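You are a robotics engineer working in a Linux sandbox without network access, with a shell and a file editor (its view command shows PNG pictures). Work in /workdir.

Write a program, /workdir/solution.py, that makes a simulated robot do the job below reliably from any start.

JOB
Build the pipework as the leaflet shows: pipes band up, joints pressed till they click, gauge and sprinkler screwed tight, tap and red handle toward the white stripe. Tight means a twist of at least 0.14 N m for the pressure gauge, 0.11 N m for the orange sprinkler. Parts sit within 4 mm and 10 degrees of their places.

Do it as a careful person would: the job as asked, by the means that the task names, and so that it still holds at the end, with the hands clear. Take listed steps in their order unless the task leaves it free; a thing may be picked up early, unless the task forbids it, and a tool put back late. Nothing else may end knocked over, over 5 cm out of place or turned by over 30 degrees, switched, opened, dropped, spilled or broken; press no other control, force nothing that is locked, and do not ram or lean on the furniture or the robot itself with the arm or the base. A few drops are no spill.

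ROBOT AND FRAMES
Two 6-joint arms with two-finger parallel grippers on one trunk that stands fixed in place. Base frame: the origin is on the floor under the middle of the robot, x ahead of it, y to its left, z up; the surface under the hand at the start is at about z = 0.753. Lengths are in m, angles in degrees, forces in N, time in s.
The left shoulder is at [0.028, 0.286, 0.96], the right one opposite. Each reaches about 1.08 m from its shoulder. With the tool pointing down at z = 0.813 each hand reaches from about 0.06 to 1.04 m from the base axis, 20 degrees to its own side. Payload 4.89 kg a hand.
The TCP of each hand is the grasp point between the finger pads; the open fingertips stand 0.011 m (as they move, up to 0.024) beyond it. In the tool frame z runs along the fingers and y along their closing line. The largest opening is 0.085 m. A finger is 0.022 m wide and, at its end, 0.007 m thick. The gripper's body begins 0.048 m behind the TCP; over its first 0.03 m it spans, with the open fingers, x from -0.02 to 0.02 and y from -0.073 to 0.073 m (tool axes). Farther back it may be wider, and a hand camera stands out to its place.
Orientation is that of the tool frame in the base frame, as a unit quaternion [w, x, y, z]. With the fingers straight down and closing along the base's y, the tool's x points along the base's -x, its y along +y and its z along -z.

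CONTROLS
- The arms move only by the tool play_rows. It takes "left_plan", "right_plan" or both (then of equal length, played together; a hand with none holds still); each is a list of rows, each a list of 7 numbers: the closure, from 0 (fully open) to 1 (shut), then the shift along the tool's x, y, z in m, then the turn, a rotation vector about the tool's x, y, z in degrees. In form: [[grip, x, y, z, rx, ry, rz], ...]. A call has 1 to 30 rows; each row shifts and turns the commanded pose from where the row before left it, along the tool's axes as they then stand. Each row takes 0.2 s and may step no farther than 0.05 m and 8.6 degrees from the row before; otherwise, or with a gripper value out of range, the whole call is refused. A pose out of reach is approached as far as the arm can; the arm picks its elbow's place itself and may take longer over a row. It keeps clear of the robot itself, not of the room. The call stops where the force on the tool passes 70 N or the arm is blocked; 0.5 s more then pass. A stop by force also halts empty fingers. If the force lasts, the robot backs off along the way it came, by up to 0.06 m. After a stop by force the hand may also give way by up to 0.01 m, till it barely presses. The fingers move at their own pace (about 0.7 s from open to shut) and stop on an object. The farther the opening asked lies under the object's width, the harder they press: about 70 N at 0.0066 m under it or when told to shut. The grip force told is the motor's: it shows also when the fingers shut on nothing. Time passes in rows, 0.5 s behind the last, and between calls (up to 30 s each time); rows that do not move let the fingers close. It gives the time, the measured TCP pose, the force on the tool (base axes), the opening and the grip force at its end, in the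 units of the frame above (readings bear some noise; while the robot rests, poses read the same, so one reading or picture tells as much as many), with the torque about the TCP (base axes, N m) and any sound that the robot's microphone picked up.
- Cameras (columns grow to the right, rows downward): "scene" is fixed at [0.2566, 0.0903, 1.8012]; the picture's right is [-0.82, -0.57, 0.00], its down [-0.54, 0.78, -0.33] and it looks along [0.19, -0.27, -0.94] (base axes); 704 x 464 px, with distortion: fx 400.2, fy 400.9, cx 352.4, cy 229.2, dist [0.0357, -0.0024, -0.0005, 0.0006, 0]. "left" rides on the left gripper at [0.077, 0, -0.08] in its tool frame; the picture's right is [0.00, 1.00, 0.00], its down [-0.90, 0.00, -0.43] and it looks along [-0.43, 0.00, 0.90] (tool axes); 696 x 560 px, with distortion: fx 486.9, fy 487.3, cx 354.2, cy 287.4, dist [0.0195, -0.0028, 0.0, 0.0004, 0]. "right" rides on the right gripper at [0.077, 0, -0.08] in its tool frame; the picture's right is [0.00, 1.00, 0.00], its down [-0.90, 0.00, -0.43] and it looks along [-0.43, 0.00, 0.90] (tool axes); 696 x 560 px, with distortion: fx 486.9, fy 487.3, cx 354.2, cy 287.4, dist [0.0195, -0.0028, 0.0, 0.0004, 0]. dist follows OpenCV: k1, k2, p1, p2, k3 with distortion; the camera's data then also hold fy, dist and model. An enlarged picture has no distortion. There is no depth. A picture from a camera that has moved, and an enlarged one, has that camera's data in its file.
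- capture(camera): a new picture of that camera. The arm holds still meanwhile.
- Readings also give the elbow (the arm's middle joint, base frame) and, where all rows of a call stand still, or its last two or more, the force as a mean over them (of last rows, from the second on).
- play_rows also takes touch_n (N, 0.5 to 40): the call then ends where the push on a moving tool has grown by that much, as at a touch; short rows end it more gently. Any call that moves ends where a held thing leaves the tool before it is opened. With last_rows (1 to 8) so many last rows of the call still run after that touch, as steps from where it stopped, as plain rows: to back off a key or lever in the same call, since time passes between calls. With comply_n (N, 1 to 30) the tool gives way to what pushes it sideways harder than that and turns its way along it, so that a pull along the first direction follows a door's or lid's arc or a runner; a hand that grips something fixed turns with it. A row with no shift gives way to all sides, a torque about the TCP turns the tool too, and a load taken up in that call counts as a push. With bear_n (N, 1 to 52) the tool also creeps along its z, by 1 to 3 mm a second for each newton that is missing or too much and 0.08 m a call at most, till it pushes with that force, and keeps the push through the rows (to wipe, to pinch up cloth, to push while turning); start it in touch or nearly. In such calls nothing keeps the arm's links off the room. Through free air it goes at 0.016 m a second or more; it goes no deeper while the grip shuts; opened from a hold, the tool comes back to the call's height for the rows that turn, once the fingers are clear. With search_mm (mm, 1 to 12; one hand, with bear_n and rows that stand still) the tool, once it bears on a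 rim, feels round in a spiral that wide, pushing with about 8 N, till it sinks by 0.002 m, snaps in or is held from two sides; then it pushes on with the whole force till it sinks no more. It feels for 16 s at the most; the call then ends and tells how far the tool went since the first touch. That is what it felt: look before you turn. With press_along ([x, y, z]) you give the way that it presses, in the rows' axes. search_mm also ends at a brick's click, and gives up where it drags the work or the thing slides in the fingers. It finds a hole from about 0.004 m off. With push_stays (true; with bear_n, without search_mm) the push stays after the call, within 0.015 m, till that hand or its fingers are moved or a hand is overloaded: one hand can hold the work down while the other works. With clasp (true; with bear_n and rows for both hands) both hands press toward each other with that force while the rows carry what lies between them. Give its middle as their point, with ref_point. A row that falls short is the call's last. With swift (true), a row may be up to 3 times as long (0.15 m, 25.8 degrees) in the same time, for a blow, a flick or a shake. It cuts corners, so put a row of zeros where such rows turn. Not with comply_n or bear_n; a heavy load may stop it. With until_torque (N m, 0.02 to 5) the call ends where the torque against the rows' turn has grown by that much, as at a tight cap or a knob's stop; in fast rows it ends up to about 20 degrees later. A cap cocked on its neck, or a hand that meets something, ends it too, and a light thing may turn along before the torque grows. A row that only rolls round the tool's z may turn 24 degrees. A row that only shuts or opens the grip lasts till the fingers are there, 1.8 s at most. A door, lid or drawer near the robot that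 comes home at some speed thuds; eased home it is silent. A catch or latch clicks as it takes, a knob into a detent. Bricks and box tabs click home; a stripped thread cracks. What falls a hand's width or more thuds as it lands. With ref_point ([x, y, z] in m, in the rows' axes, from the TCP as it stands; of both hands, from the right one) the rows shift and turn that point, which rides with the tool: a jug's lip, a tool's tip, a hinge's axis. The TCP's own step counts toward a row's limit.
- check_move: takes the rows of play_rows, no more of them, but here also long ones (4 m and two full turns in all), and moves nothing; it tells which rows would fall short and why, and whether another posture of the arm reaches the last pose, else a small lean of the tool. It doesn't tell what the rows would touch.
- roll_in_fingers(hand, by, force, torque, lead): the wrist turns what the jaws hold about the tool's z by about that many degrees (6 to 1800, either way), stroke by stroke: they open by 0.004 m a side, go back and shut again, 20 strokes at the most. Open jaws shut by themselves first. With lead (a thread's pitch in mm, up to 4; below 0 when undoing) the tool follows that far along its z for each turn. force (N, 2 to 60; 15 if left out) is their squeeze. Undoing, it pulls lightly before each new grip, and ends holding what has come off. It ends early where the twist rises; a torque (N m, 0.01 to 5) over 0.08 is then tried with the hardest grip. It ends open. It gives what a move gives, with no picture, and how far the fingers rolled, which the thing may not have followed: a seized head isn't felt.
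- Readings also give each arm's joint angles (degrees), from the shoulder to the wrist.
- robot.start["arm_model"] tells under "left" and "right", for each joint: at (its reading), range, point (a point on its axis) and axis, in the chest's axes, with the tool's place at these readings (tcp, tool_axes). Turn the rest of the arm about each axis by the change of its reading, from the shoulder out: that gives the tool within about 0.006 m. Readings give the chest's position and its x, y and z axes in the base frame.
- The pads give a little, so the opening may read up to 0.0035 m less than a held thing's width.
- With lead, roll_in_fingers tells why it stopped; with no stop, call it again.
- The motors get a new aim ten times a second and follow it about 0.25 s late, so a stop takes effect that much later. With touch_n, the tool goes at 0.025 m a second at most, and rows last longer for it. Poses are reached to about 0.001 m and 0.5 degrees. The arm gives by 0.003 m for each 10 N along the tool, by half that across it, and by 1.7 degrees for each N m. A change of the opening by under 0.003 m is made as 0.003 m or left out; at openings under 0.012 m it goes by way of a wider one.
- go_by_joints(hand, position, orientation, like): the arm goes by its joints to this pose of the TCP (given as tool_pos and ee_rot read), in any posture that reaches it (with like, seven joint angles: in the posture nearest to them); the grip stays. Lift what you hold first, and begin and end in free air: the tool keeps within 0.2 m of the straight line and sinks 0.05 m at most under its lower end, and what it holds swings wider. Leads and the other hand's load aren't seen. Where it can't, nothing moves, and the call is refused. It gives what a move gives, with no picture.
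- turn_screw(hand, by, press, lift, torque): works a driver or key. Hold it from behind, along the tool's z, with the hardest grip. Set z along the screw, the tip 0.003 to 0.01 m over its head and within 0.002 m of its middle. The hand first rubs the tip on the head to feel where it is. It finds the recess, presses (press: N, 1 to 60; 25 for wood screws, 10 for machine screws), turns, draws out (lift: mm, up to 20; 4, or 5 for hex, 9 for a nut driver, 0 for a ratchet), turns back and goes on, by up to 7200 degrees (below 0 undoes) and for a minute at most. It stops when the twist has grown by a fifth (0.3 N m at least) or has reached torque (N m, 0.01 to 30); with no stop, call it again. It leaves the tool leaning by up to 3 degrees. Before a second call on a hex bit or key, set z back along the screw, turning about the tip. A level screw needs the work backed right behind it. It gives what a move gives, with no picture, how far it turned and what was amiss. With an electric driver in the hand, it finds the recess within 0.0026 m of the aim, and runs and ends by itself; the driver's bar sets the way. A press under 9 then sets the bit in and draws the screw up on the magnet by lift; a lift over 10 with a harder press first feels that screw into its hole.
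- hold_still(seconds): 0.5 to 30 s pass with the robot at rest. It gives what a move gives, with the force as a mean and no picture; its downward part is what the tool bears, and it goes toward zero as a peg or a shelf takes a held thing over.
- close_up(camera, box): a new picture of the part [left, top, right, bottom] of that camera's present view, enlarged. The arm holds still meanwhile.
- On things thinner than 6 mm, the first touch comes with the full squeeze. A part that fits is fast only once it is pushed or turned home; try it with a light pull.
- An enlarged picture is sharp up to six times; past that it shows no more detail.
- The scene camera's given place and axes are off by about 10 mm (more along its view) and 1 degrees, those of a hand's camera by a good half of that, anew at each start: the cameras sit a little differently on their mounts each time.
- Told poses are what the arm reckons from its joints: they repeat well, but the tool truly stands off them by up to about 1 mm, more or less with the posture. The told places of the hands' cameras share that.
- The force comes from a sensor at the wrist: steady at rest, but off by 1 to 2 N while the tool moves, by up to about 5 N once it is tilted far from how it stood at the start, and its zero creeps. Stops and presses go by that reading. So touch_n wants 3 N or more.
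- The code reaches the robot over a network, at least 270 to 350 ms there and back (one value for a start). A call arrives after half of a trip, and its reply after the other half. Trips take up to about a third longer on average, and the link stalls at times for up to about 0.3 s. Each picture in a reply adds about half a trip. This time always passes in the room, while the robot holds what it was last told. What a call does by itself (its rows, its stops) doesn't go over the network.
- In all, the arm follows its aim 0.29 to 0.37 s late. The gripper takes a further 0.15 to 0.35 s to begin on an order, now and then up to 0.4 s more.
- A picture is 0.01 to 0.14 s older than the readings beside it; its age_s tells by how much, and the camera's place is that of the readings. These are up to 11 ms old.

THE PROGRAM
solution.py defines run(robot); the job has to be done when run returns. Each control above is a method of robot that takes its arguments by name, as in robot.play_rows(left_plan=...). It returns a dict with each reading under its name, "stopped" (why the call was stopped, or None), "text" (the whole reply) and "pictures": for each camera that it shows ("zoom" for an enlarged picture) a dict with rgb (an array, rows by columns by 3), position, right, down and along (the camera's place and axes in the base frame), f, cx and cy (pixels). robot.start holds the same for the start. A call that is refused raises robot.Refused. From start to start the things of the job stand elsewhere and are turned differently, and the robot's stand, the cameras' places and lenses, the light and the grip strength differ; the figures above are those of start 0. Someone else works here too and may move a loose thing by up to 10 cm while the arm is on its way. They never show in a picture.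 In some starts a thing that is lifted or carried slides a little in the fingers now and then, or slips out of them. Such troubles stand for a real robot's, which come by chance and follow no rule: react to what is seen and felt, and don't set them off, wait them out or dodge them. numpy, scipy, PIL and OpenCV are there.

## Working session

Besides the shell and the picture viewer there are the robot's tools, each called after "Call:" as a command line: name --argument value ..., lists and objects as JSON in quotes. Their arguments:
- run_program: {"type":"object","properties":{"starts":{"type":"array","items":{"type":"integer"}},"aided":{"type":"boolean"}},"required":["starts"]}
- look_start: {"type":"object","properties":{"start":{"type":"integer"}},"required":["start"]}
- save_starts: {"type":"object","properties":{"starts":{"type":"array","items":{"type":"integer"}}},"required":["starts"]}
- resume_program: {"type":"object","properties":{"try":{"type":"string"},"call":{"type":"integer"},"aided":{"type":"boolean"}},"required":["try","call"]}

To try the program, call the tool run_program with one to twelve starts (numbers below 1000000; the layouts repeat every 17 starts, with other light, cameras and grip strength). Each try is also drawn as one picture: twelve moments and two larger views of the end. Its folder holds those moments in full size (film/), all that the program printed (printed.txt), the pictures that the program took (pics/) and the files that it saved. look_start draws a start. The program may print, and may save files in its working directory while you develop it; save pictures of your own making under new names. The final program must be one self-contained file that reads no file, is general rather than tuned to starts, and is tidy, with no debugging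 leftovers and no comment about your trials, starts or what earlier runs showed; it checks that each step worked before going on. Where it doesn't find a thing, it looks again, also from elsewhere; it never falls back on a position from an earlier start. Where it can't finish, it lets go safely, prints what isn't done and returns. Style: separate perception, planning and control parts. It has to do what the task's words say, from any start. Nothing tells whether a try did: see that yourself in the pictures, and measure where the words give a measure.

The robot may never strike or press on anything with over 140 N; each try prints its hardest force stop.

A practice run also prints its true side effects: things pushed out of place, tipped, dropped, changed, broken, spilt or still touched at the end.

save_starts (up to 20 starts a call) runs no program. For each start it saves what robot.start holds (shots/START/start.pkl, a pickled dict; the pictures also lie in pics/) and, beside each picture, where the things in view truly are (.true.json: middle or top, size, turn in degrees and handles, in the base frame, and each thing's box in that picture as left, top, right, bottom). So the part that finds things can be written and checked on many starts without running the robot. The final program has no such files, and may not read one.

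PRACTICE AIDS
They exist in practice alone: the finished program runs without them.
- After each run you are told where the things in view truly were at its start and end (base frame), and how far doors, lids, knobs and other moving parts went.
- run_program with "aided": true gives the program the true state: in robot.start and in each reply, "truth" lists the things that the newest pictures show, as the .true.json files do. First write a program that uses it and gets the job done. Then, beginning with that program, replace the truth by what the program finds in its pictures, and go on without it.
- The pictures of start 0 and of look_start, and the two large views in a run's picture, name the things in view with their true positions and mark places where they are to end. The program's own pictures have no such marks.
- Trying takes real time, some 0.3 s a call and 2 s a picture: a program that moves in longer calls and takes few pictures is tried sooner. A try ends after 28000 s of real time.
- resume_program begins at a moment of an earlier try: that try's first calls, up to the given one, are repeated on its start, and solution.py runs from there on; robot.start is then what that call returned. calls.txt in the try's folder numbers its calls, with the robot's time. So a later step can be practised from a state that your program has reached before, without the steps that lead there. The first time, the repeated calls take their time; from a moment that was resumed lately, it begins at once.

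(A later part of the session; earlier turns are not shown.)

```bash
cd /workdir && cat src/10_geometry.py src/20_parts.py src/25_body.py
```

```text
import functools
import itertools
import re
from dataclasses import dataclass

import cv2
import numpy as np
from scipy.spatial.transform import Rotation

# ======================================================================================
# Geometry
# ======================================================================================

MM = 0.001
X, Y, Z = np.eye(3)


def unit(v):
    v = np.asarray(v, float)
    return v / np.maximum(np.linalg.norm(v, axis=-1, keepdims=True), 1e-12)


def frame(rotation=None, position=(0, 0, 0)):
    pose = np.eye(4)
    if rotation is not None:
        pose[:3, :3] = rotation
    pose[:3, 3] = position
    return pose


def shift(v):
    return frame(None, v)


def turn(axis, degrees):
    return frame(cv2.Rodrigues(unit(axis) * np.radians(degrees))[0])


def turn_about(point, axis, degrees):
    return shift(point) @ turn(axis, degrees) @ shift(-np.asarray(point))


def inverse(pose):
    return frame(pose[:3, :3].T, -pose[:3, :3].T @ pose[:3, 3])


def apply(pose, points):
    return np.asarray(points) @ pose[:3, :3].T + pose[:3, 3]


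def angle_between(a, b):
    return float(np.degrees(np.arccos(np.clip(unit(a) @ unit(b), -1, 1))))


def swing(a, b):
    """The shortest turn that takes direction a to direction b."""
    axis = np.cross(unit(a), unit(b))
    if np.linalg.norm(axis) < 1e-9:
        axis = np.cross(a, X if abs(unit(a)[0]) < 0.9 else Y)
    return turn(axis, angle_between(a, b))


def rotation_vector(rotation):
    return Rotation.from_matrix(rotation[:3, :3]).as_rotvec(degrees=True)


def gap(a, b):
    """Distance and angle between two poses."""
    step = inverse(a) @ b
    return np.linalg.norm(step[:3, 3]), np.linalg.norm(rotation_vector(step))


def heading(v):
    return float(np.degrees(np.arctan2(v[1], v[0])))


def wrap(degrees):
    return (degrees + 180) % 360 - 180


def spread(length, step):
    """Evenly spaced fractions that sample a length about every step."""
    count = max(1, int(round(length / step)))
    return (np.arange(count) + 0.5) / count


def ray_spans(origins, directions, low, high):
    """Where rays enter and leave an axis-aligned box."""
    slope = 1 / np.where(np.abs(directions) < 1e-9, 1e-9, directions)
    a, b = (low - origins) * slope, (high - origins) * slope
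    return np.maximum(np.minimum(a, b).max(1), 0), np.maximum(a, b).min(1)


class Solid:
    """A simple body with its own frame. Edges are rows of point, tangent and outward."""

    pose = np.eye(4)

    def to_local(self, points):
        return (points - self.pose[:3, 3]) @ self.pose[:3, :3]

    def to_parent(self, rows):
        rows = rows @ self.pose[:3, :3].T
        rows[:, 0] += self.pose[:3, 3]
        return rows


class Box(Solid):
    """A block given by its x, y and z ranges in mm."""

    def __init__(self, x, y, z, colour=None, pose=np.eye(4)):
        low, high = np.sort(np.array([x, y, z], float), axis=1).T * MM
        self.pose, self.half, self.colour = pose @ shift((low + high) / 2), (high - low) / 2, colour

    def corners(self):
        return apply(self.pose, self.half * list(itertools.product((-1, 1), repeat=3)))

    def distance(self, points):
        beyond = np.abs(self.to_local(points)) - self.half
        return np.linalg.norm(np.maximum(beyond, 0), axis=-1) + np.minimum(beyond.max(-1), 0)

    def hides(self, points, eye):
        start = self.to_local(points)
        enter, leave = ray_spans(start, self.to_local(eye) - start, -self.half, self.half)
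        return enter < np.minimum(leave, 1)

    def edges(self, eye, step):
        eye, axes, rows = self.to_local(eye), np.eye(3), [np.zeros((0, 3, 3))]
        for along, a, b in ((0, 1, 2), (1, 0, 2), (2, 0, 1)):
            for sa, sb in itertools.product((-1, 1), repeat=2):
                facing = sa * eye[a] > self.half[a] or sb * eye[b] > self.half[b]
                sliver = self.half[along] < MM or (sb < 0 and self.half[b] < MM)
                if facing and not sliver:
                    outward = sa * axes[a] + sb * axes[b]
                    places = 2 * spread(2 * self.half[along], step)[:, None] - 1
                    points = (outward + places * axes[along]) * self.half
                    rows.append(np.stack(np.broadcast_arrays(points, axes[along], outward), 1))
        return self.to_parent(np.concatenate(rows))

    def surface(self, step):
        axes, rows = np.eye(3), []
        for normal, a, b in ((0, 1, 2), (1, 0, 2), (2, 0, 1)):
            u, v = np.meshgrid(*[2 * spread(2 * self.half[k], step) - 1 for k in (a, b)])
            face = u.reshape(-1, 1) * axes[a] + v.reshape(-1, 1) * axes[b]
            for outward in (axes[normal], -axes[normal]):
                rows.append(np.stack(np.broadcast_arrays((face + outward) * self.half, outward), 1))
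        rows = self.to_parent(np.concatenate(rows))
        return rows, [self.colour] * len(rows)


class Lathe(Solid):
    """A turned body. Its outline (radius, height in mm, and a colour where that changes)
    runs up the outside and back down the inside."""

    CELL, BORDER = 0.2 * MM, 12 * MM

    def __init__(self, outline, origin=(0, 0, 0), axis=Z):
        self.pose = shift(np.array(origin) * MM) @ swing(Z, axis)
        self.starts = np.array([vertex[:2] for vertex in outline], float) * MM
        self.ends = np.roll(self.starts, -1, axis=0)
        self.normals = unit(self.ends - self.starts) @ np.array([[0, -1], [1, 0]])
        self.colours = list(itertools.accumulate(
            (vertex[2] if len(vertex) > 2 else None for vertex in outline), lambda a, b: b or a))
        radius, top = self.starts.max(0)
        self.low = np.array([-radius, -radius, self.starts[:, 1].min()])
        self.high = np.array([radius, radius, top])
        self.corner = np.array([0, self.low[2] - self.BORDER])
        size = ((np.array([radius, top]) + self.BORDER - self.corner) / self.CELL).astype(int)
        section = np.zeros(size[::-1], np.uint8)
        cv2.fillPoly(section, [np.round((self.starts - self.corner) / self.CELL).astype(int)], 1)
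        self.field = self.CELL * (cv2.distanceTransform(1 - section, cv2.DIST_L2, 5)
                                  - cv2.distanceTransform(section, cv2.DIST_L2, 5))

    def local_distance(self, local):
        column = np.hypot(local[..., 0], local[..., 1]) / self.CELL + 0.5
        row = (local[..., 2] - self.corner[1]) / self.CELL + 0.5
        near_row = np.clip(row, 0, self.field.shape[0] - 1)
        near_column = np.minimum(column, self.field.shape[1] - 1)
        beyond = np.hypot(row - near_row, column - near_column) * self.CELL
        return self.field[near_row.astype(int), near_column.astype(int)] + beyond

    def distance(self, points):
        return self.local_distance(self.to_local(points))

    def hides(self, points, eye):
        start = self.to_local(points)
        way = unit(self.to_local(eye) - start)
        enter, leave = ray_spans(start, way, self.low, self.high)
        hidden = enter < leave
        if hidden.any():
            span = (leave - enter)[hidden]
            reach = enter[hidden, None] + span[:, None] * spread(span.max(), 1.3 * MM)
            samples = start[hidden, None] + reach[..., None] * way[hidden, None]
            hidden[hidden] = (self.local_distance(samples) < -0.2 * MM).any(1)
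        return hidden

    @staticmethod
    def ring(radius, step):
        angles = 2 * np.pi * spread(2 * np.pi * radius, step)
        return np.stack([np.cos(angles), np.sin(angles), 0 * angles], 1)

    def edges(self, eye, step):
        eye, rows = self.to_local(eye), [np.zeros((0, 3, 3))]
        for k in range(len(self.starts)):
            rows += self.crease(k, eye, step) + self.flanks(k, eye, step)
        return self.to_parent(np.concatenate(rows))

    def crease(self, k, eye, step):
        """The circle at one corner of the outline, where it can show as an edge."""
        (radius, height), before, after = self.starts[k], self.normals[k - 1], self.normals[k]
        if radius < MM:
            return []
        radial = self.ring(radius, step)
        sight = np.stack([radial @ eye - radius, np.full(len(radial), eye[2] - height)], 1)
        sharp = before @ after < 0.5 or self.colours[k] != self.colours[k - 1]
        shows = (np.logical_or if sharp else np.logical_xor)(sight @ before > 0, sight @ after > 0)
        radial, outward = radial[shows], unit(before + after)
        return [np.stack([radius * radial + height * Z, radial[:, [1, 0, 2]] * (-1, 1, 0),
                          outward[0] * radial + outward[1] * Z], 1)]

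    def flanks(self, k, eye, step):
        """The two silhouette lines of one outer band of the outline."""
        start, end, normal = self.starts[k], self.ends[k], self.normals[k]
        length = np.linalg.norm(end - start)
        if normal[0] < 0.3 or length < 0.6 * step:
            return []
        cosine = (normal @ start - normal[1] * eye[2]) / (normal[0] * np.hypot(*eye[:2]) + 1e-9)
        if abs(cosine) >= 1:
            return []
        line, rows = start + spread(length, step)[:, None] * (end - start), []
        for sign in (-1, 1):
            angle = np.arctan2(eye[1], eye[0]) + sign * np.arccos(cosine)
            plane = np.array([[np.cos(angle), np.sin(angle), 0], Z])
            rows.append(np.stack(np.broadcast_arrays(line, (end - start) / length, normal), 1) @ plane)
        return rows

    def surface(self, step):
        rows, colours = [], []
        for start, end, normal, colour in zip(self.starts, self.ends, self.normals, self.colours):
            if max(start[0], end[0]) == 0:
                continue
            for fraction in spread(np.linalg.norm(end - start), step):
                radius, height = start + fraction * (end - start)
                radial = self.ring(radius, step)
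                rows.append(np.stack([radius * radial + height * Z,
                                      normal[0] * radial + normal[1] * Z], 1))
                colours += [colour] * len(radial)
        return self.to_parent(np.concatenate(rows)), colours


class Shape:
    """A rigid thing made of solids, with points spread over its skin."""

    def __init__(self, *solids, step=2.5 * MM):
        self.solids, self.step = solids, step
        skins = [solid.surface(step) for solid in solids]
        rows = np.concatenate([rows for rows, _ in skins])
        exposed = self.distance(rows[:, 0] + 0.5 * MM * rows[:, 1]) > 0
        self.points, self.normals = rows[exposed, 0], rows[exposed, 1]
        self.colours = np.concatenate([colours for _, colours in skins])[exposed]
        self.middle = (self.points.min(0) + self.points.max(0)) / 2
        self.radius = np.linalg.norm(self.points - self.middle, axis=1).max()
        self.height = self.points[:, 2].max()
        self.round = len(solids) == 1

    def distance(self, points):
        return np.min([solid.distance(points) for solid in self.solids], axis=0)

    def hides(self, points, eye):
        return np.any([solid.hides(points, eye) for solid in self.solids], axis=0)

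    def edges(self, eye, step):
        """The edges that can be seen from eye, all in the shape's frame."""
        rows = np.concatenate([solid.edges(eye, step) for solid in self.solids])
        return rows[~self.hides(rows[:, 0] + 0.5 * MM * rows[:, 2], eye)]
# ======================================================================================
# The kit and the leaflet's plan (sizes in mm; a part's z is up as it is built in)
# ======================================================================================

OUTLETS = (-112.5, -37.5, 37.5, 112.5)


def rod(radius, start, end, colour):
    way = np.subtract(end, start)
    length = np.linalg.norm(way)
    return Lathe([(0, 0, colour), (radius, 0), (radius, length), (0, length)], start, way)


def header_shape(plate=8,top=63,ro=14.6,ri=11.3,s0=-52,s1=-33.3,sl=148,hz=30,bot=45,rt=14.6,tl=27):
    solids = [Box((-150, 150), (-55, 55), (0, plate), "blue"),
              Box((-sl, sl), (s0, s1), (plate-.5, plate+.3), "white")]
    for x in OUTLETS:
        solids.append(rod(rt, (x - tl, 0, hz), (x + tl, 0, hz), "grey"))
        solids.append(Lathe([(0, hz, "grey"), (ro, hz), (ro, top), (ri, top, "bore"), (ri, bot), (0, bot)], (x, 0, 0)))
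    return Shape(*solids, step=5 * MM)


def pipe_shape(length, band):
    return Shape(Lathe([(8.8, 0, "grey"), (10.8, 0.5), (10.8, length - 32, band),
                        (10.8, length - 20, "grey"), (10.8, length - 0.5), (8.8, length, "bore")]))


HEADER = header_shape()
PIPE_BOARD = Shape(Box((-110, 110), (-90, 90), (0, 11), "wood"),
                   Box((-102, 102), (-80, 80), (11, 27), "wood"), step=6 * MM)
FITTINGS_BOARD = Shape(Box((-110, 110), (-120, 120), (0, 11), "wood"),
                       Box((-91, -49), (-26, 16), (11, 23.5), "wood"),
                       rod(10, (-70, 75, 11), (-70, 75, 28), "wood"),
                       rod(14.6, (65, 85, 11), (65, 85, 25), "wood"),
                       rod(10, (65, 85, 25), (65, 85, 40), "wood"),
                       rod(7, (65, 25, 11), (65, 25, 50), "wood"), step=6 * MM)
RISER = Shape(Lathe([(5.5, 0, "white"), (7.8, 0), (7.8, 62, "brass"), (7.8, 75), (5.8, 75, "bore")]),
              step=2 * MM)
CAP = Shape(Lathe([(11.3, 0, "grey"), (14.6, 0), (14.6, 21), (10.5, 25.3), (0, 26, "bore"), (0, 18),
                   (11.3, 18)]))
SOCKET = Shape(Lathe([(11.3, 0, "grey"), (14.6, 0), (14.6, 16.5), (15.6, 18.5), (15.6, 26),
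                      (14, 26, "brass"), (14, 38), (10.8, 38, "bore")]))
REDUCER = Shape(Lathe([(11.5, 0, "white"), (14.6, 0), (14.6, 20), (11.3, 27), (11.3, 44),
                       (8.4, 44, "bore"), (8.4, 20)]))
SPRINKLER = Shape(Lathe([(8.2, 0, "orange"), (15, 0), (15, 14), (7, 19.5), (4.6, 20), (4.6, 28),
                         (14.2, 33), (14.2, 35), (0, 36), (0, 12), (8.2, 12)]))
GAUGE = Shape(Lathe([(0, 0, "brass"), (10, 0), (10, 12), (13, 12), (13, 17, "black"), (21, 17.5),
                     (22.5, 20), (22.5, 38), (20.3, 39, "white"), (0, 39)]))
VALVE = Shape(Lathe([(11.3, 0, "white"), (14.6, 0), (14.6, 18), (18, 24), (18, 38), (14.6, 44),
                     (14.6, 62), (11.3, 62, "bore")]),
              rod(7.5, (0, -14, 31), (0, -28, 31), "white"),
              Box((-5.5, 5.5), (-37, -28), (5, 57), "red"))
TAP = Shape(Lathe([(11.3, 0, "grey"), (14.6, 0), (14.6, 43), (12.5, 48), (8, 52.5), (0, 54.6, "bore"),
                   (0, 18), (11.3, 18)]),
            Lathe([(0, 0, "grey"), (14.6, 0), (14.6, 24, "mint"), (15.2, 25), (15.2, 32), (11.5, 32),
                   (11.5, 45), (14, 50), (14, 68), (10.5, 76), (8.8, 76), (8.8, 88), (0, 94)],
                  (0, 0, 40), -Y),
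            Lathe([(0, 45, "mint"), (11.3, 45), (11.3, 58), (13, 60), (13, 63), (8.5, 63, "green"),
                   (8.5, 75), (0, 75)], (0, -60, 0)),
            Box((-3.5, 3.5), (-85, -35), (68, 79), "green"),
            rod(8.8, (0, -85, 40), (0, -95, 32), "mint"),
            Lathe([(0, 0, "mint"), (7, 0), (8, 10), (10, 10), (10, 15), (8.8, 16), (8.8, 36), (0, 41)],
                  (0, -104, 0), (0, 0.28, 0.96)))


def holder(x, y, z):
    return shift(np.array([x, y, z]) * MM)


@dataclass(frozen=True, eq=False)
class Part:
    """One part: where it is stocked, what it goes on, how deep, and how it can be held."""

    name: str
    shape: Shape
    board: str
    stock: np.ndarray | None
    outlet: int
    base: str
    depth: float
    girth: float
    tip_height: float
    waist: float
    twist: float = 0.0
# ======================================================================================
# The robot's body
# ======================================================================================

FULL_OPENING = 85 * MM
CAMERA_PLACE = np.array([0.077, 0, -0.08])
CAMERA_SIGHT = unit([-0.43, 0, 0.903])
CAMERA_PITCH = angle_between(CAMERA_SIGHT, Z)


def pointing_down(yaw, pitch=0.0):
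    """A tool orientation; at yaw 0 the camera is on the robot's side of the fingers."""
    return turn(Z, yaw) @ turn(Y, 180 + pitch)


def fingertip_reach(opening):
    """How far the fingertips stand beyond the TCP; they swing on links as they close."""
    return np.sqrt(0.057 ** 2 - (opening / 2 - 0.0045) ** 2) - 0.032


@functools.cache
def pad_solids(opening_mm):
    inner, tip = opening_mm / 2, fingertip_reach(opening_mm * MM) / MM
    return [Box((-11, 11), (side * inner, side * (inner + 7.5)), (tip - 37.5, tip)) for side in (-1, 1)]


@functools.cache
def hand_solids(opening_mm):
    """Pads, linkage, palm, camera and wrist as blocks in the tool frame."""
    inner, tip = opening_mm / 2, fingertip_reach(opening_mm * MM) / MM
    solids = list(pad_solids(opening_mm))
    for side in (-1, 1):
        solids += [Box((-8, 8), (side * (inner + 5), side * (inner + 14)), (tip - 45, tip - 7)),
                   Box((-16, 16), (side * (inner + 1), side * (inner + 16)), (tip - 56, tip - 38)),
                   Box((-14, 14), (side * (inner + 16), side * (inner + 33)), (tip - 62, tip - 46)),
                   Box((-19, 19), (side * 0.7 * inner, side * (0.6 * inner + 49)), (-55, tip - 56))]
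    span = 66 + 0.2 * inner
    return solids + [Box((-20, 20), (-span, span), (-100, -48)),
                     Box((-54, 40), (-40, 40), (-170, -84)),
                     Box((40, 99), (-16, 16), (-125, -76)),
                     Box((-44, 44), (-44, 44), (-300, -170))]


class Linkage:
    """Where an arm's joints lie for a tool pose, with the elbow up and the wrist outward."""

    def __init__(self, model, chest):
        _, shoulder, _, elbow, wrist, knuckle, _ = np.array(model["point"]) + chest
        across = np.array(model["axis"][1])
        self.root = np.array(model["point"][0]) + chest
        self.upper = np.linalg.norm(elbow - self.root)
        self.fore = np.linalg.norm(wrist - elbow)
        self.offset = (knuckle - wrist) @ across
        to_tool = np.array(model["tcp"]) + chest - knuckle
        self.outward = abs(to_tool @ model["axis"][5])
        self.stem = abs(to_tool @ model["axis"][6])

    def plane(self, position, direction):
        """The hand's root, the arm's forward and sideways directions, and the wrist's axis."""
        hub = position - self.stem * direction
        away = hub - self.root
        lean = np.arcsin(np.clip(self.offset / np.hypot(*away[:2]), -1, 1))
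        forward, aside, _ = turn(Z, heading(away) - np.degrees(lean))[:3, :3].T
        return hub, forward, aside, unit(np.cross(direction, aside))

    def roll(self, pose):
        """The last joint's angle."""
        axis = self.plane(pose[:3, 3], pose[:3, 2])[3]
        return float(np.degrees(np.arctan2(axis @ pose[:3, 1], -axis @ pose[:3, 0])))

    def pose(self, position, direction, roll):
        back = -self.plane(position, direction)[3]
        return frame(np.c_[back, np.cross(direction, back), direction], position) @ turn(Z, roll)

    def joints(self, pose):
        """Elbow, wrist, knuckle and the hand's root, or None outside the comfortable range."""
        hub, forward, aside, axis = self.plane(pose[:3, 3], pose[:3, 2])
        knuckle = hub - self.outward * axis
        wrist = knuckle - self.offset * aside
        out, up = (wrist - self.root) @ forward, wrist[2] - self.root[2]
        span = np.hypot(out, up)
        if (out < 0.16 or span > self.upper + self.fore - 0.025
                or abs(pose[:3, 2] @ aside) > 0.88 or abs(self.roll(pose)) > 168):
            return None
        rise = np.arctan2(up, out) + np.arccos(
            (self.upper ** 2 + span ** 2 - self.fore ** 2) / (2 * self.upper * span))
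        elbow = self.root + self.upper * (np.cos(rise) * forward + np.sin(rise) * Z)
        return np.array([elbow, wrist, knuckle, hub])

    def between(self, start, end, fractions):
        """Poses on a straight path that keeps the last joint off its ends."""
        rolls = self.roll(start), self.roll(end)
        return [self.pose(start[:3, 3] + f * (end[:3, 3] - start[:3, 3]),
                          unit(start[:3, 2] + f * (end[:3, 2] - start[:3, 2])),
                          rolls[0] + f * (rolls[1] - rolls[0])) for f in fractions]
```

```bash
cd /workdir && cat src/30_vision.py src/60_arm.py; cat meas.py
```

```text
# ======================================================================================
# Perception: pictures, and fitting shapes to their edges
# ======================================================================================


@dataclass(eq=False)
class Thing:
    name: str
    shape: Shape
    pose: np.ndarray

    @property
    def middle(self):
        return apply(self.pose, self.shape.middle)

    @property
    def axis(self):
        return self.pose[:3, 2]

    @property
    def points(self):
        return apply(self.pose, self.shape.points)

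    def at(self, pose):
        return Thing(self.name, self.shape, pose)

    def distance(self, points):
        return self.shape.distance(apply(inverse(self.pose), points))

    def hides(self, points, eye):
        way = unit(points - eye)
        to_middle = self.middle - eye
        hidden = to_middle @ to_middle - (way @ to_middle) ** 2 < (self.shape.radius + 3 * MM) ** 2
        if hidden.any():
            back = inverse(self.pose)
            hidden[hidden] = self.shape.hides(apply(back, points[hidden]), apply(back, eye))
        return hidden


class Mount:
    """How a camera truly sits, relative to its told place."""

    def __init__(self):
        self.error = np.eye(4)


class View:
    """One picture with its camera model, and the hand that was in front of it."""

    def __init__(self, picture, mount, tool, opening):
        axes = np.array([picture["right"], picture["down"], picture["along"]], float).T
        self.told = frame(Rotation.from_matrix(axes).as_matrix(), picture["position"])
        self.mount, self.tool, self.opening_mm = mount, tool, round(opening / MM, 1)
        self.lens = np.array([[picture["f"], 0, picture["cx"]],
                              [0, picture.get("fy", picture["f"]), picture["cy"]], [0, 0, 1]])
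        self.focal = np.diag(self.lens)[:2]
        raw = np.ascontiguousarray(picture["rgb"], np.uint8)
        self.size = np.array(raw.shape[1::-1])
        straight, _ = cv2.initUndistortRectifyMap(self.lens, np.array(picture.get("dist", [0.0] * 5), float),
                                                  None, self.lens, raw.shape[1::-1], cv2.CV_32FC2)
        self.rgb = cv2.remap(raw, straight, None, cv2.INTER_CUBIC, borderMode=cv2.BORDER_REPLICATE)
        self.tone = np.log(cv2.GaussianBlur(self.rgb.astype(np.float32), (0, 0), 0.7) + 40)

    @property
    def pose(self):
        return self.told @ self.mount.error

    @property
    def eye(self):
        return self.pose[:3, 3]

    def project(self, points):
        seen = apply(inverse(self.pose), points) @ self.lens.T
        return seen[..., :2] / np.maximum(seen[..., 2:], 1e-3)

    def contains(self, pixels, border=7):
        return ((pixels > border) & (pixels < self.size - 1 - border)).all(-1)

    def sees(self, points, others):
        seen = self.contains(self.project(points))
        for other in others:
            seen[seen] = ~other.hides(points[seen], self.eye)
        points, eye = apply(inverse(self.tool), points), apply(inverse(self.tool), self.eye)
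        for solid in hand_solids(self.opening_mm)[:10]:
            seen[seen] = ~solid.hides(points[seen], eye)
        return seen

    def outline(self, thing, others, step=None):
        """The visible edge points of a thing and their tangents, in the thing's frame."""
        rows = thing.shape.edges(apply(inverse(thing.pose), self.eye), step or 0.7 * thing.shape.step)
        return rows[self.sees(apply(thing.pose, rows[:, 0] + 0.5 * MM * rows[:, 2]), others), :2]

    def across(self, points, tangents):
        """Pixels of edge points, and the picture directions across those edges."""
        pixels = self.project(points)
        along = unit(self.project(points + 0.5 * MM * tangents) - pixels)
        return pixels, along[:, ::-1] * (1, -1)

    def nearest_edges(self, pixels, normals, reach):
        """How far along each normal the likeliest edge lies, and how clear it is (0 to 1)."""
        taps = np.arange(-np.ceil(reach) - 2, np.ceil(reach) + 3)
        line = pixels[:, None] + taps[:, None] * normals[:, None]
        aside = (normals[:, ::-1] * (1.5, -1.5))[:, None]
        left, middle, right = (sample(self.tone, line + k * aside) for k in (-1, 0, 1))
        profile = (left + middle + right) / 3
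        slope = np.linalg.norm(profile[:, 2:] - profile[:, :-2], axis=2)
        before, here, after = slope[:, :-2], slope[:, 1:-1], slope[:, 2:]
        askew = np.linalg.norm(right - left, axis=2)[:, 2:-2]
        clarity = here ** 2 / (here ** 2 + 2 * askew ** 2 + 0.06 ** 2) * (here >= before) * (here > after)
        offsets = taps[2:-2] + 0.5 * (after - before) / np.maximum(2 * here - before - after, 1e-6)
        best = np.argmax(clarity * np.exp(-(taps[2:-2] / reach) ** 2), 1)[:, None]
        return np.take_along_axis(offsets, best, 1)[:, 0], np.take_along_axis(clarity, best, 1)[:, 0]


def sample(image, pixels):
    """Picture values at a (rows, columns, 2) array of pixel places."""
    return cv2.remap(image, np.asarray(pixels, np.float32), None, cv2.INTER_LINEAR,
                     borderMode=cv2.BORDER_REPLICATE)


def edge_equations(view, thing, outline, reach):
    """Linear equations that tie a small move of the thing to the edges that the view shows."""
    points = apply(thing.pose, outline[:, 0])
    pixels, normals = view.across(points, outline[:, 1] @ thing.pose[:3, :3].T)
    seen = apply(inverse(view.pose), points)
    reach = float(np.clip(reach * view.focal[0] / np.median(seen[:, 2]), 1.5, 30))
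    offsets, clarity = view.nearest_edges(pixels, normals, reach)
    pull = normals * view.focal / seen[:, 2:]
    pull = np.c_[pull, -(pull * seen[:, :2]).sum(1) / seen[:, 2]]
    of_camera = -np.c_[pull, np.cross(seen, pull)]
    pull = pull @ view.pose[:3, :3].T
    of_thing = np.c_[pull, np.cross(points - thing.middle, pull)]
    return of_thing, of_camera, np.clip(offsets, -40, 40), clarity, np.full(len(points), 0.4 * reach)


def solve_robustly(jacobian, offsets, clarity, scale, stiffness, drift):
    """A step that explains the offsets, discounting outliers and held back by a prior."""
    step = np.zeros(jacobian.shape[1])
    for tightness in (0.6, 1.0, 1.5):
        weights = clarity / (1 + (tightness * (offsets - jacobian @ step) / scale) ** 2)
        weighted = jacobian.T * weights
        step = np.linalg.solve(weighted @ jacobian + stiffness, weighted @ offsets - stiffness @ drift)
    return step


def nudge(step, centre):
    return shift(centre + step[:3]) @ frame(cv2.Rodrigues(step[3:])[0]) @ shift(-centre)


def leeway(across, height, tilt, spin):
    """Prior stiffness of a pose that may be off by so many mm and degrees."""
    return np.diag(np.r_[np.array([across, across, height]) * MM, np.radians([tilt, tilt, spin])] ** -2)


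FREE, STANDING = leeway(4, 4, 8, 8), leeway(4, 4, 0.001, 8)
COARSE, FINE = (5, 4, 3, 2, 1.5, 1, 1), (2, 1.5, 1, 0.7, 0.7)


def fit(thing, views, others=(), stiffness=FREE, reaches=COARSE):
    """The thing, moved so that its edges lie on those in the views."""
    first = thing
    for round_, reach in enumerate(reaches):
        if round_ % 2 == 0:
            outlines = [(view, view.outline(thing, others)) for view in views]
        terms = [edge_equations(view, thing, outline, reach * MM)
                 for view, outline in outlines if len(outline) > 5]
        if not terms:
            break
        jacobian, _, *measured = (np.concatenate(column) for column in zip(*terms))
        drift = np.r_[thing.middle - first.middle, np.radians(rotation_vector(thing.pose @ inverse(first.pose)))]
        step = solve_robustly(jacobian, *measured, stiffness, drift)
        if thing.shape.round:
            step[3:] -= (step[3:] @ thing.axis) * thing.axis
        thing = thing.at(nudge(step, thing.middle) @ thing.pose)
    return thing


def calibrate(thing, views, others=(), reaches=(6, 5, 4, 3, 2, 1.5, 1, 1)):
    """Fit a level thing together with the mount of the camera that took the views."""
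    mount = views[0].mount
    stiffness = np.diag(np.r_[np.diag(STANDING), np.diag(leeway(3, 3, 0.4, 0.4))])
    for reach in reaches:
        outlines = [(view, view.outline(thing, others)) for view in views]
        terms = [edge_equations(view, thing, outline, reach * MM)
                 for view, outline in outlines if len(outline) > 5]
        of_thing, of_camera, *measured = (np.concatenate(column) for column in zip(*terms))
        drift = np.r_[np.zeros(6), mount.error[:3, 3], np.radians(rotation_vector(mount.error))]
        step = solve_robustly(np.c_[of_thing, of_camera], *measured, stiffness, drift)
        thing = thing.at(nudge(step[:6], thing.middle) @ thing.pose)
        mount.error = mount.error @ nudge(step[6:], np.zeros(3))
    return thing
# ======================================================================================
# Control: one arm
# ======================================================================================


class Setback(Exception):
    """A step did not work as planned; it may work when tried afresh."""


class Arm:
    """Moves one hand, and keeps its latest readings and the pose it was last told."""

    GIVE = 0.42 * MM

    def __init__(self, robot, side):
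        self.robot, self.side, self.mount = robot, side, Mount()
        self.linkage = Linkage(robot.start["arm_model"][side], np.array(robot.start["chest position"]))
        self.closure, self.load, self.clicked = 0.0, None, False
        self.read(robot.start)
        self.aim = self.pose

    def read(self, reply):
        side = self.side
        rotation = Rotation.from_quat(np.roll(reply[f"{side}_ee_rot"], -1)).as_matrix()
        self.pose = frame(rotation, reply[f"{side}_tool_pos"])
        self.opening = reply[f"{side}_width"]
        self.force = np.array(reply.get(f"{side}_mean force", reply[f"{side}_force"]))
        self.torque = np.array(reply[f"{side}_wrist_torque"])
        self.stopped = reply["stopped"] or ""
        self.clicked |= bool(re.search("snap|click", str(reply.get("heard", ""))))

    @property
    def position(self):
        return self.pose[:3, 3]

    def play(self, poses, **options):
        """Send the hand through the poses, a row each. False if that was cut short."""
        for first in range(0, len(poses), 30):
            rows = []
            for pose in poses[first:first + 30]:
                step = inverse(self.aim) @ pose
                rows.append([self.closure, *step[:3, 3].tolist(), *rotation_vector(step).tolist()])
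                self.aim = pose
            self.read(self.robot.play_rows(**{f"{self.side}_plan": rows}, **options))
            if self.stopped:
                self.aim = self.pose
                return False
        return True

    def glide(self, start, end, stride):
        """Row poses from start to end that speed up and slow down gently."""
        swing_angle = angle_between(start[:3, 2], end[:3, 2])
        angle = abs(self.linkage.roll(end) - self.linkage.roll(start)) + swing_angle
        for count in itertools.count(max(1, int(angle / 30))):
            time = np.arange(1, count + 1) / count
            poses = self.linkage.between(start, end, time - 0.06 * np.sin(2 * np.pi * time))
            steps = np.array([gap(a, b) for a, b in zip([start] + poses, poses)])
            if (steps.max(0) <= (stride, 8.4)).all():
                return poses

    def move(self, *targets, stride=0.048, exact=False, **options):
        """Go through free air; exact takes out what the arm lags at the end."""
        poses = [pose for start, end in zip((self.aim, *targets), targets)
                 for pose in self.glide(start, end, stride)]
        arrived = self.play(poses + poses[-1:], **options)
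        self.aim = self.pose
        distance, angle = gap(self.pose, targets[-1])
        if not arrived or distance > 8 * MM or angle > 3:
            raise Setback(f"the {self.side} hand fell short ({self.stopped or 'out of reach'})")
        if exact and (distance > 0.35 * MM or angle > 0.3):
            self.move(targets[-1])

    def rest(self, rows=2, **options):
        return self.play([self.aim] * rows, **options)

    def set_opening(self, opening):
        self.closure = float(np.clip(1 - opening / FULL_OPENING, 0, 1))
        self.rest(1)

    def look(self):
        picture = self.robot.capture(camera=self.side)["pictures"][self.side]
        return View(picture, self.mount, self.pose, self.opening)
from lib import *
import pickle
def campose(p): 
    u,_,vt=np.linalg.svd(np.array([p['right'],p['down'],p['along']]).T); return frame(u@vt,p['position'])
def proj(p,P,corr=np.eye(4)):
    q=apply(inverse(campose(p)@corr),P);x=q[...,0]/q[...,2];y=q[...,1]/q[...,2]
    k1,k2,p1,p2,k3=p.get('dist',np.zeros(5));r2=x*x+y*y;g=1+k1*r2+k2*r2*r2
    return np.stack([p['cx']+p['f']*(x*g+2*p1*x*y+p2*(r2+2*x*x)),p['cy']+p.get('fy',p['f'])*(y*g+p1*(r2+2*y*y)+2*p2*x*y)],-1)
def rect(p,o,a,b,ra,rb,sc,corr=np.eye(4),g=10,gam=.7):
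    A,B=np.meshgrid(np.arange(ra[0],ra[1],1/sc),np.arange(rb[1],rb[0],-1/sc))
    uv=proj(p,np.array(o)+MM*(A[...,None]*a+B[...,None]*b),corr).astype(np.float32)
    im=cv2.remap(p['rgb'][...,::-1].copy(),uv[...,0],uv[...,1],cv2.INTER_CUBIC);im=(255*(im/255.)**gam).astype(np.uint8)
    ov=im.copy()
    for x in range(int(np.ceil(ra[0]/g))*g,int(ra[1]),g):
        c=int((x-ra[0])*sc);cv2.line(ov,(c,0),(c,9999),(0,255,255) if x else (0,0,255),1)
    for y in range(int(np.ceil(rb[0]/g))*g,int(rb[1]),g):
        c=int((rb[1]-y)*sc);cv2.line(ov,(0,c),(9999,c),(0,255,255) if y else (0,0,255),1)
    im=cv2.addWeighted(im,.7,ov,.3,0)
    for x in range(int(np.ceil(ra[0]/g))*g,int(ra[1]),g): cv2.putText(im,str(x),(int((x-ra[0])*sc)+1,10),0,.35,(255,0,255),1)
    for y in range(int(np.ceil(rb[0]/g))*g,int(rb[1]),g): cv2.putText(im,str(y),(0,int((rb[1]-y)*sc)-1),0,.35,(255,0,255),1)
    return im
def tile(ims,cols):
    rows=[]
    for k in range(0,len(ims),cols):
        r=ims[k:k+cols];h=max(i.shape[0] for i in r)
        rows.append(np.hstack([np.pad(i,((0,h-i.shape[0]),(0,2),(0,0))) for i in r]))
    w=max(r.shape[1] for r in rows)
    return np.vstack([np.pad(r,((0,2),(0,w-r.shape[1]),(0,0))) for r in rows])
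def truthof(s):
    import json
    T={}
    for c in ['scene','left','right']:
        for t in json.load(open(f'/workdir/shots/{s}/pics/000_{c}.true.json'))['things']: T[t['name']]=t
    return T
def draw(v,things,sc=1,crop=None,others=None):
    im=cv2.resize((255*(v.rgb[...,::-1]/255.)**.75).astype(np.uint8),None,fx=sc,fy=sc,interpolation=cv2.INTER_CUBIC)
    for t in things:
        o=v.outline(t,[x for x in things if x is not t] if others is None else others)
        for u in v.project(apply(t.pose,o[:,0])): cv2.circle(im,tuple(int(k) for k in np.round(((u+.5)*sc-.5)*4)),3,(255,0,255),-1,cv2.LINE_AA,2)
    if crop is not None:
        u=(v.project(crop[0])*sc).astype(int);h=crop[1]
        im=np.pad(im,((h,h),(h,h),(0,0)));u=np.clip(u,0,np.array(im.shape[1::-1])-2*h);im=im[u[1]:u[1]+2*h,u[0]:u[0]+2*h]
    return im
def cost(t,views,others=()):
    e=[];
    for v in views:
        o=v.outline(t,others)
        if len(o)>5:
            _,_,off,cl,sc=edge_equations(v,t,o,1*MM);e.append(cl*np.exp(-(off/1.0)**2))
    return np.concatenate(e).mean()
```

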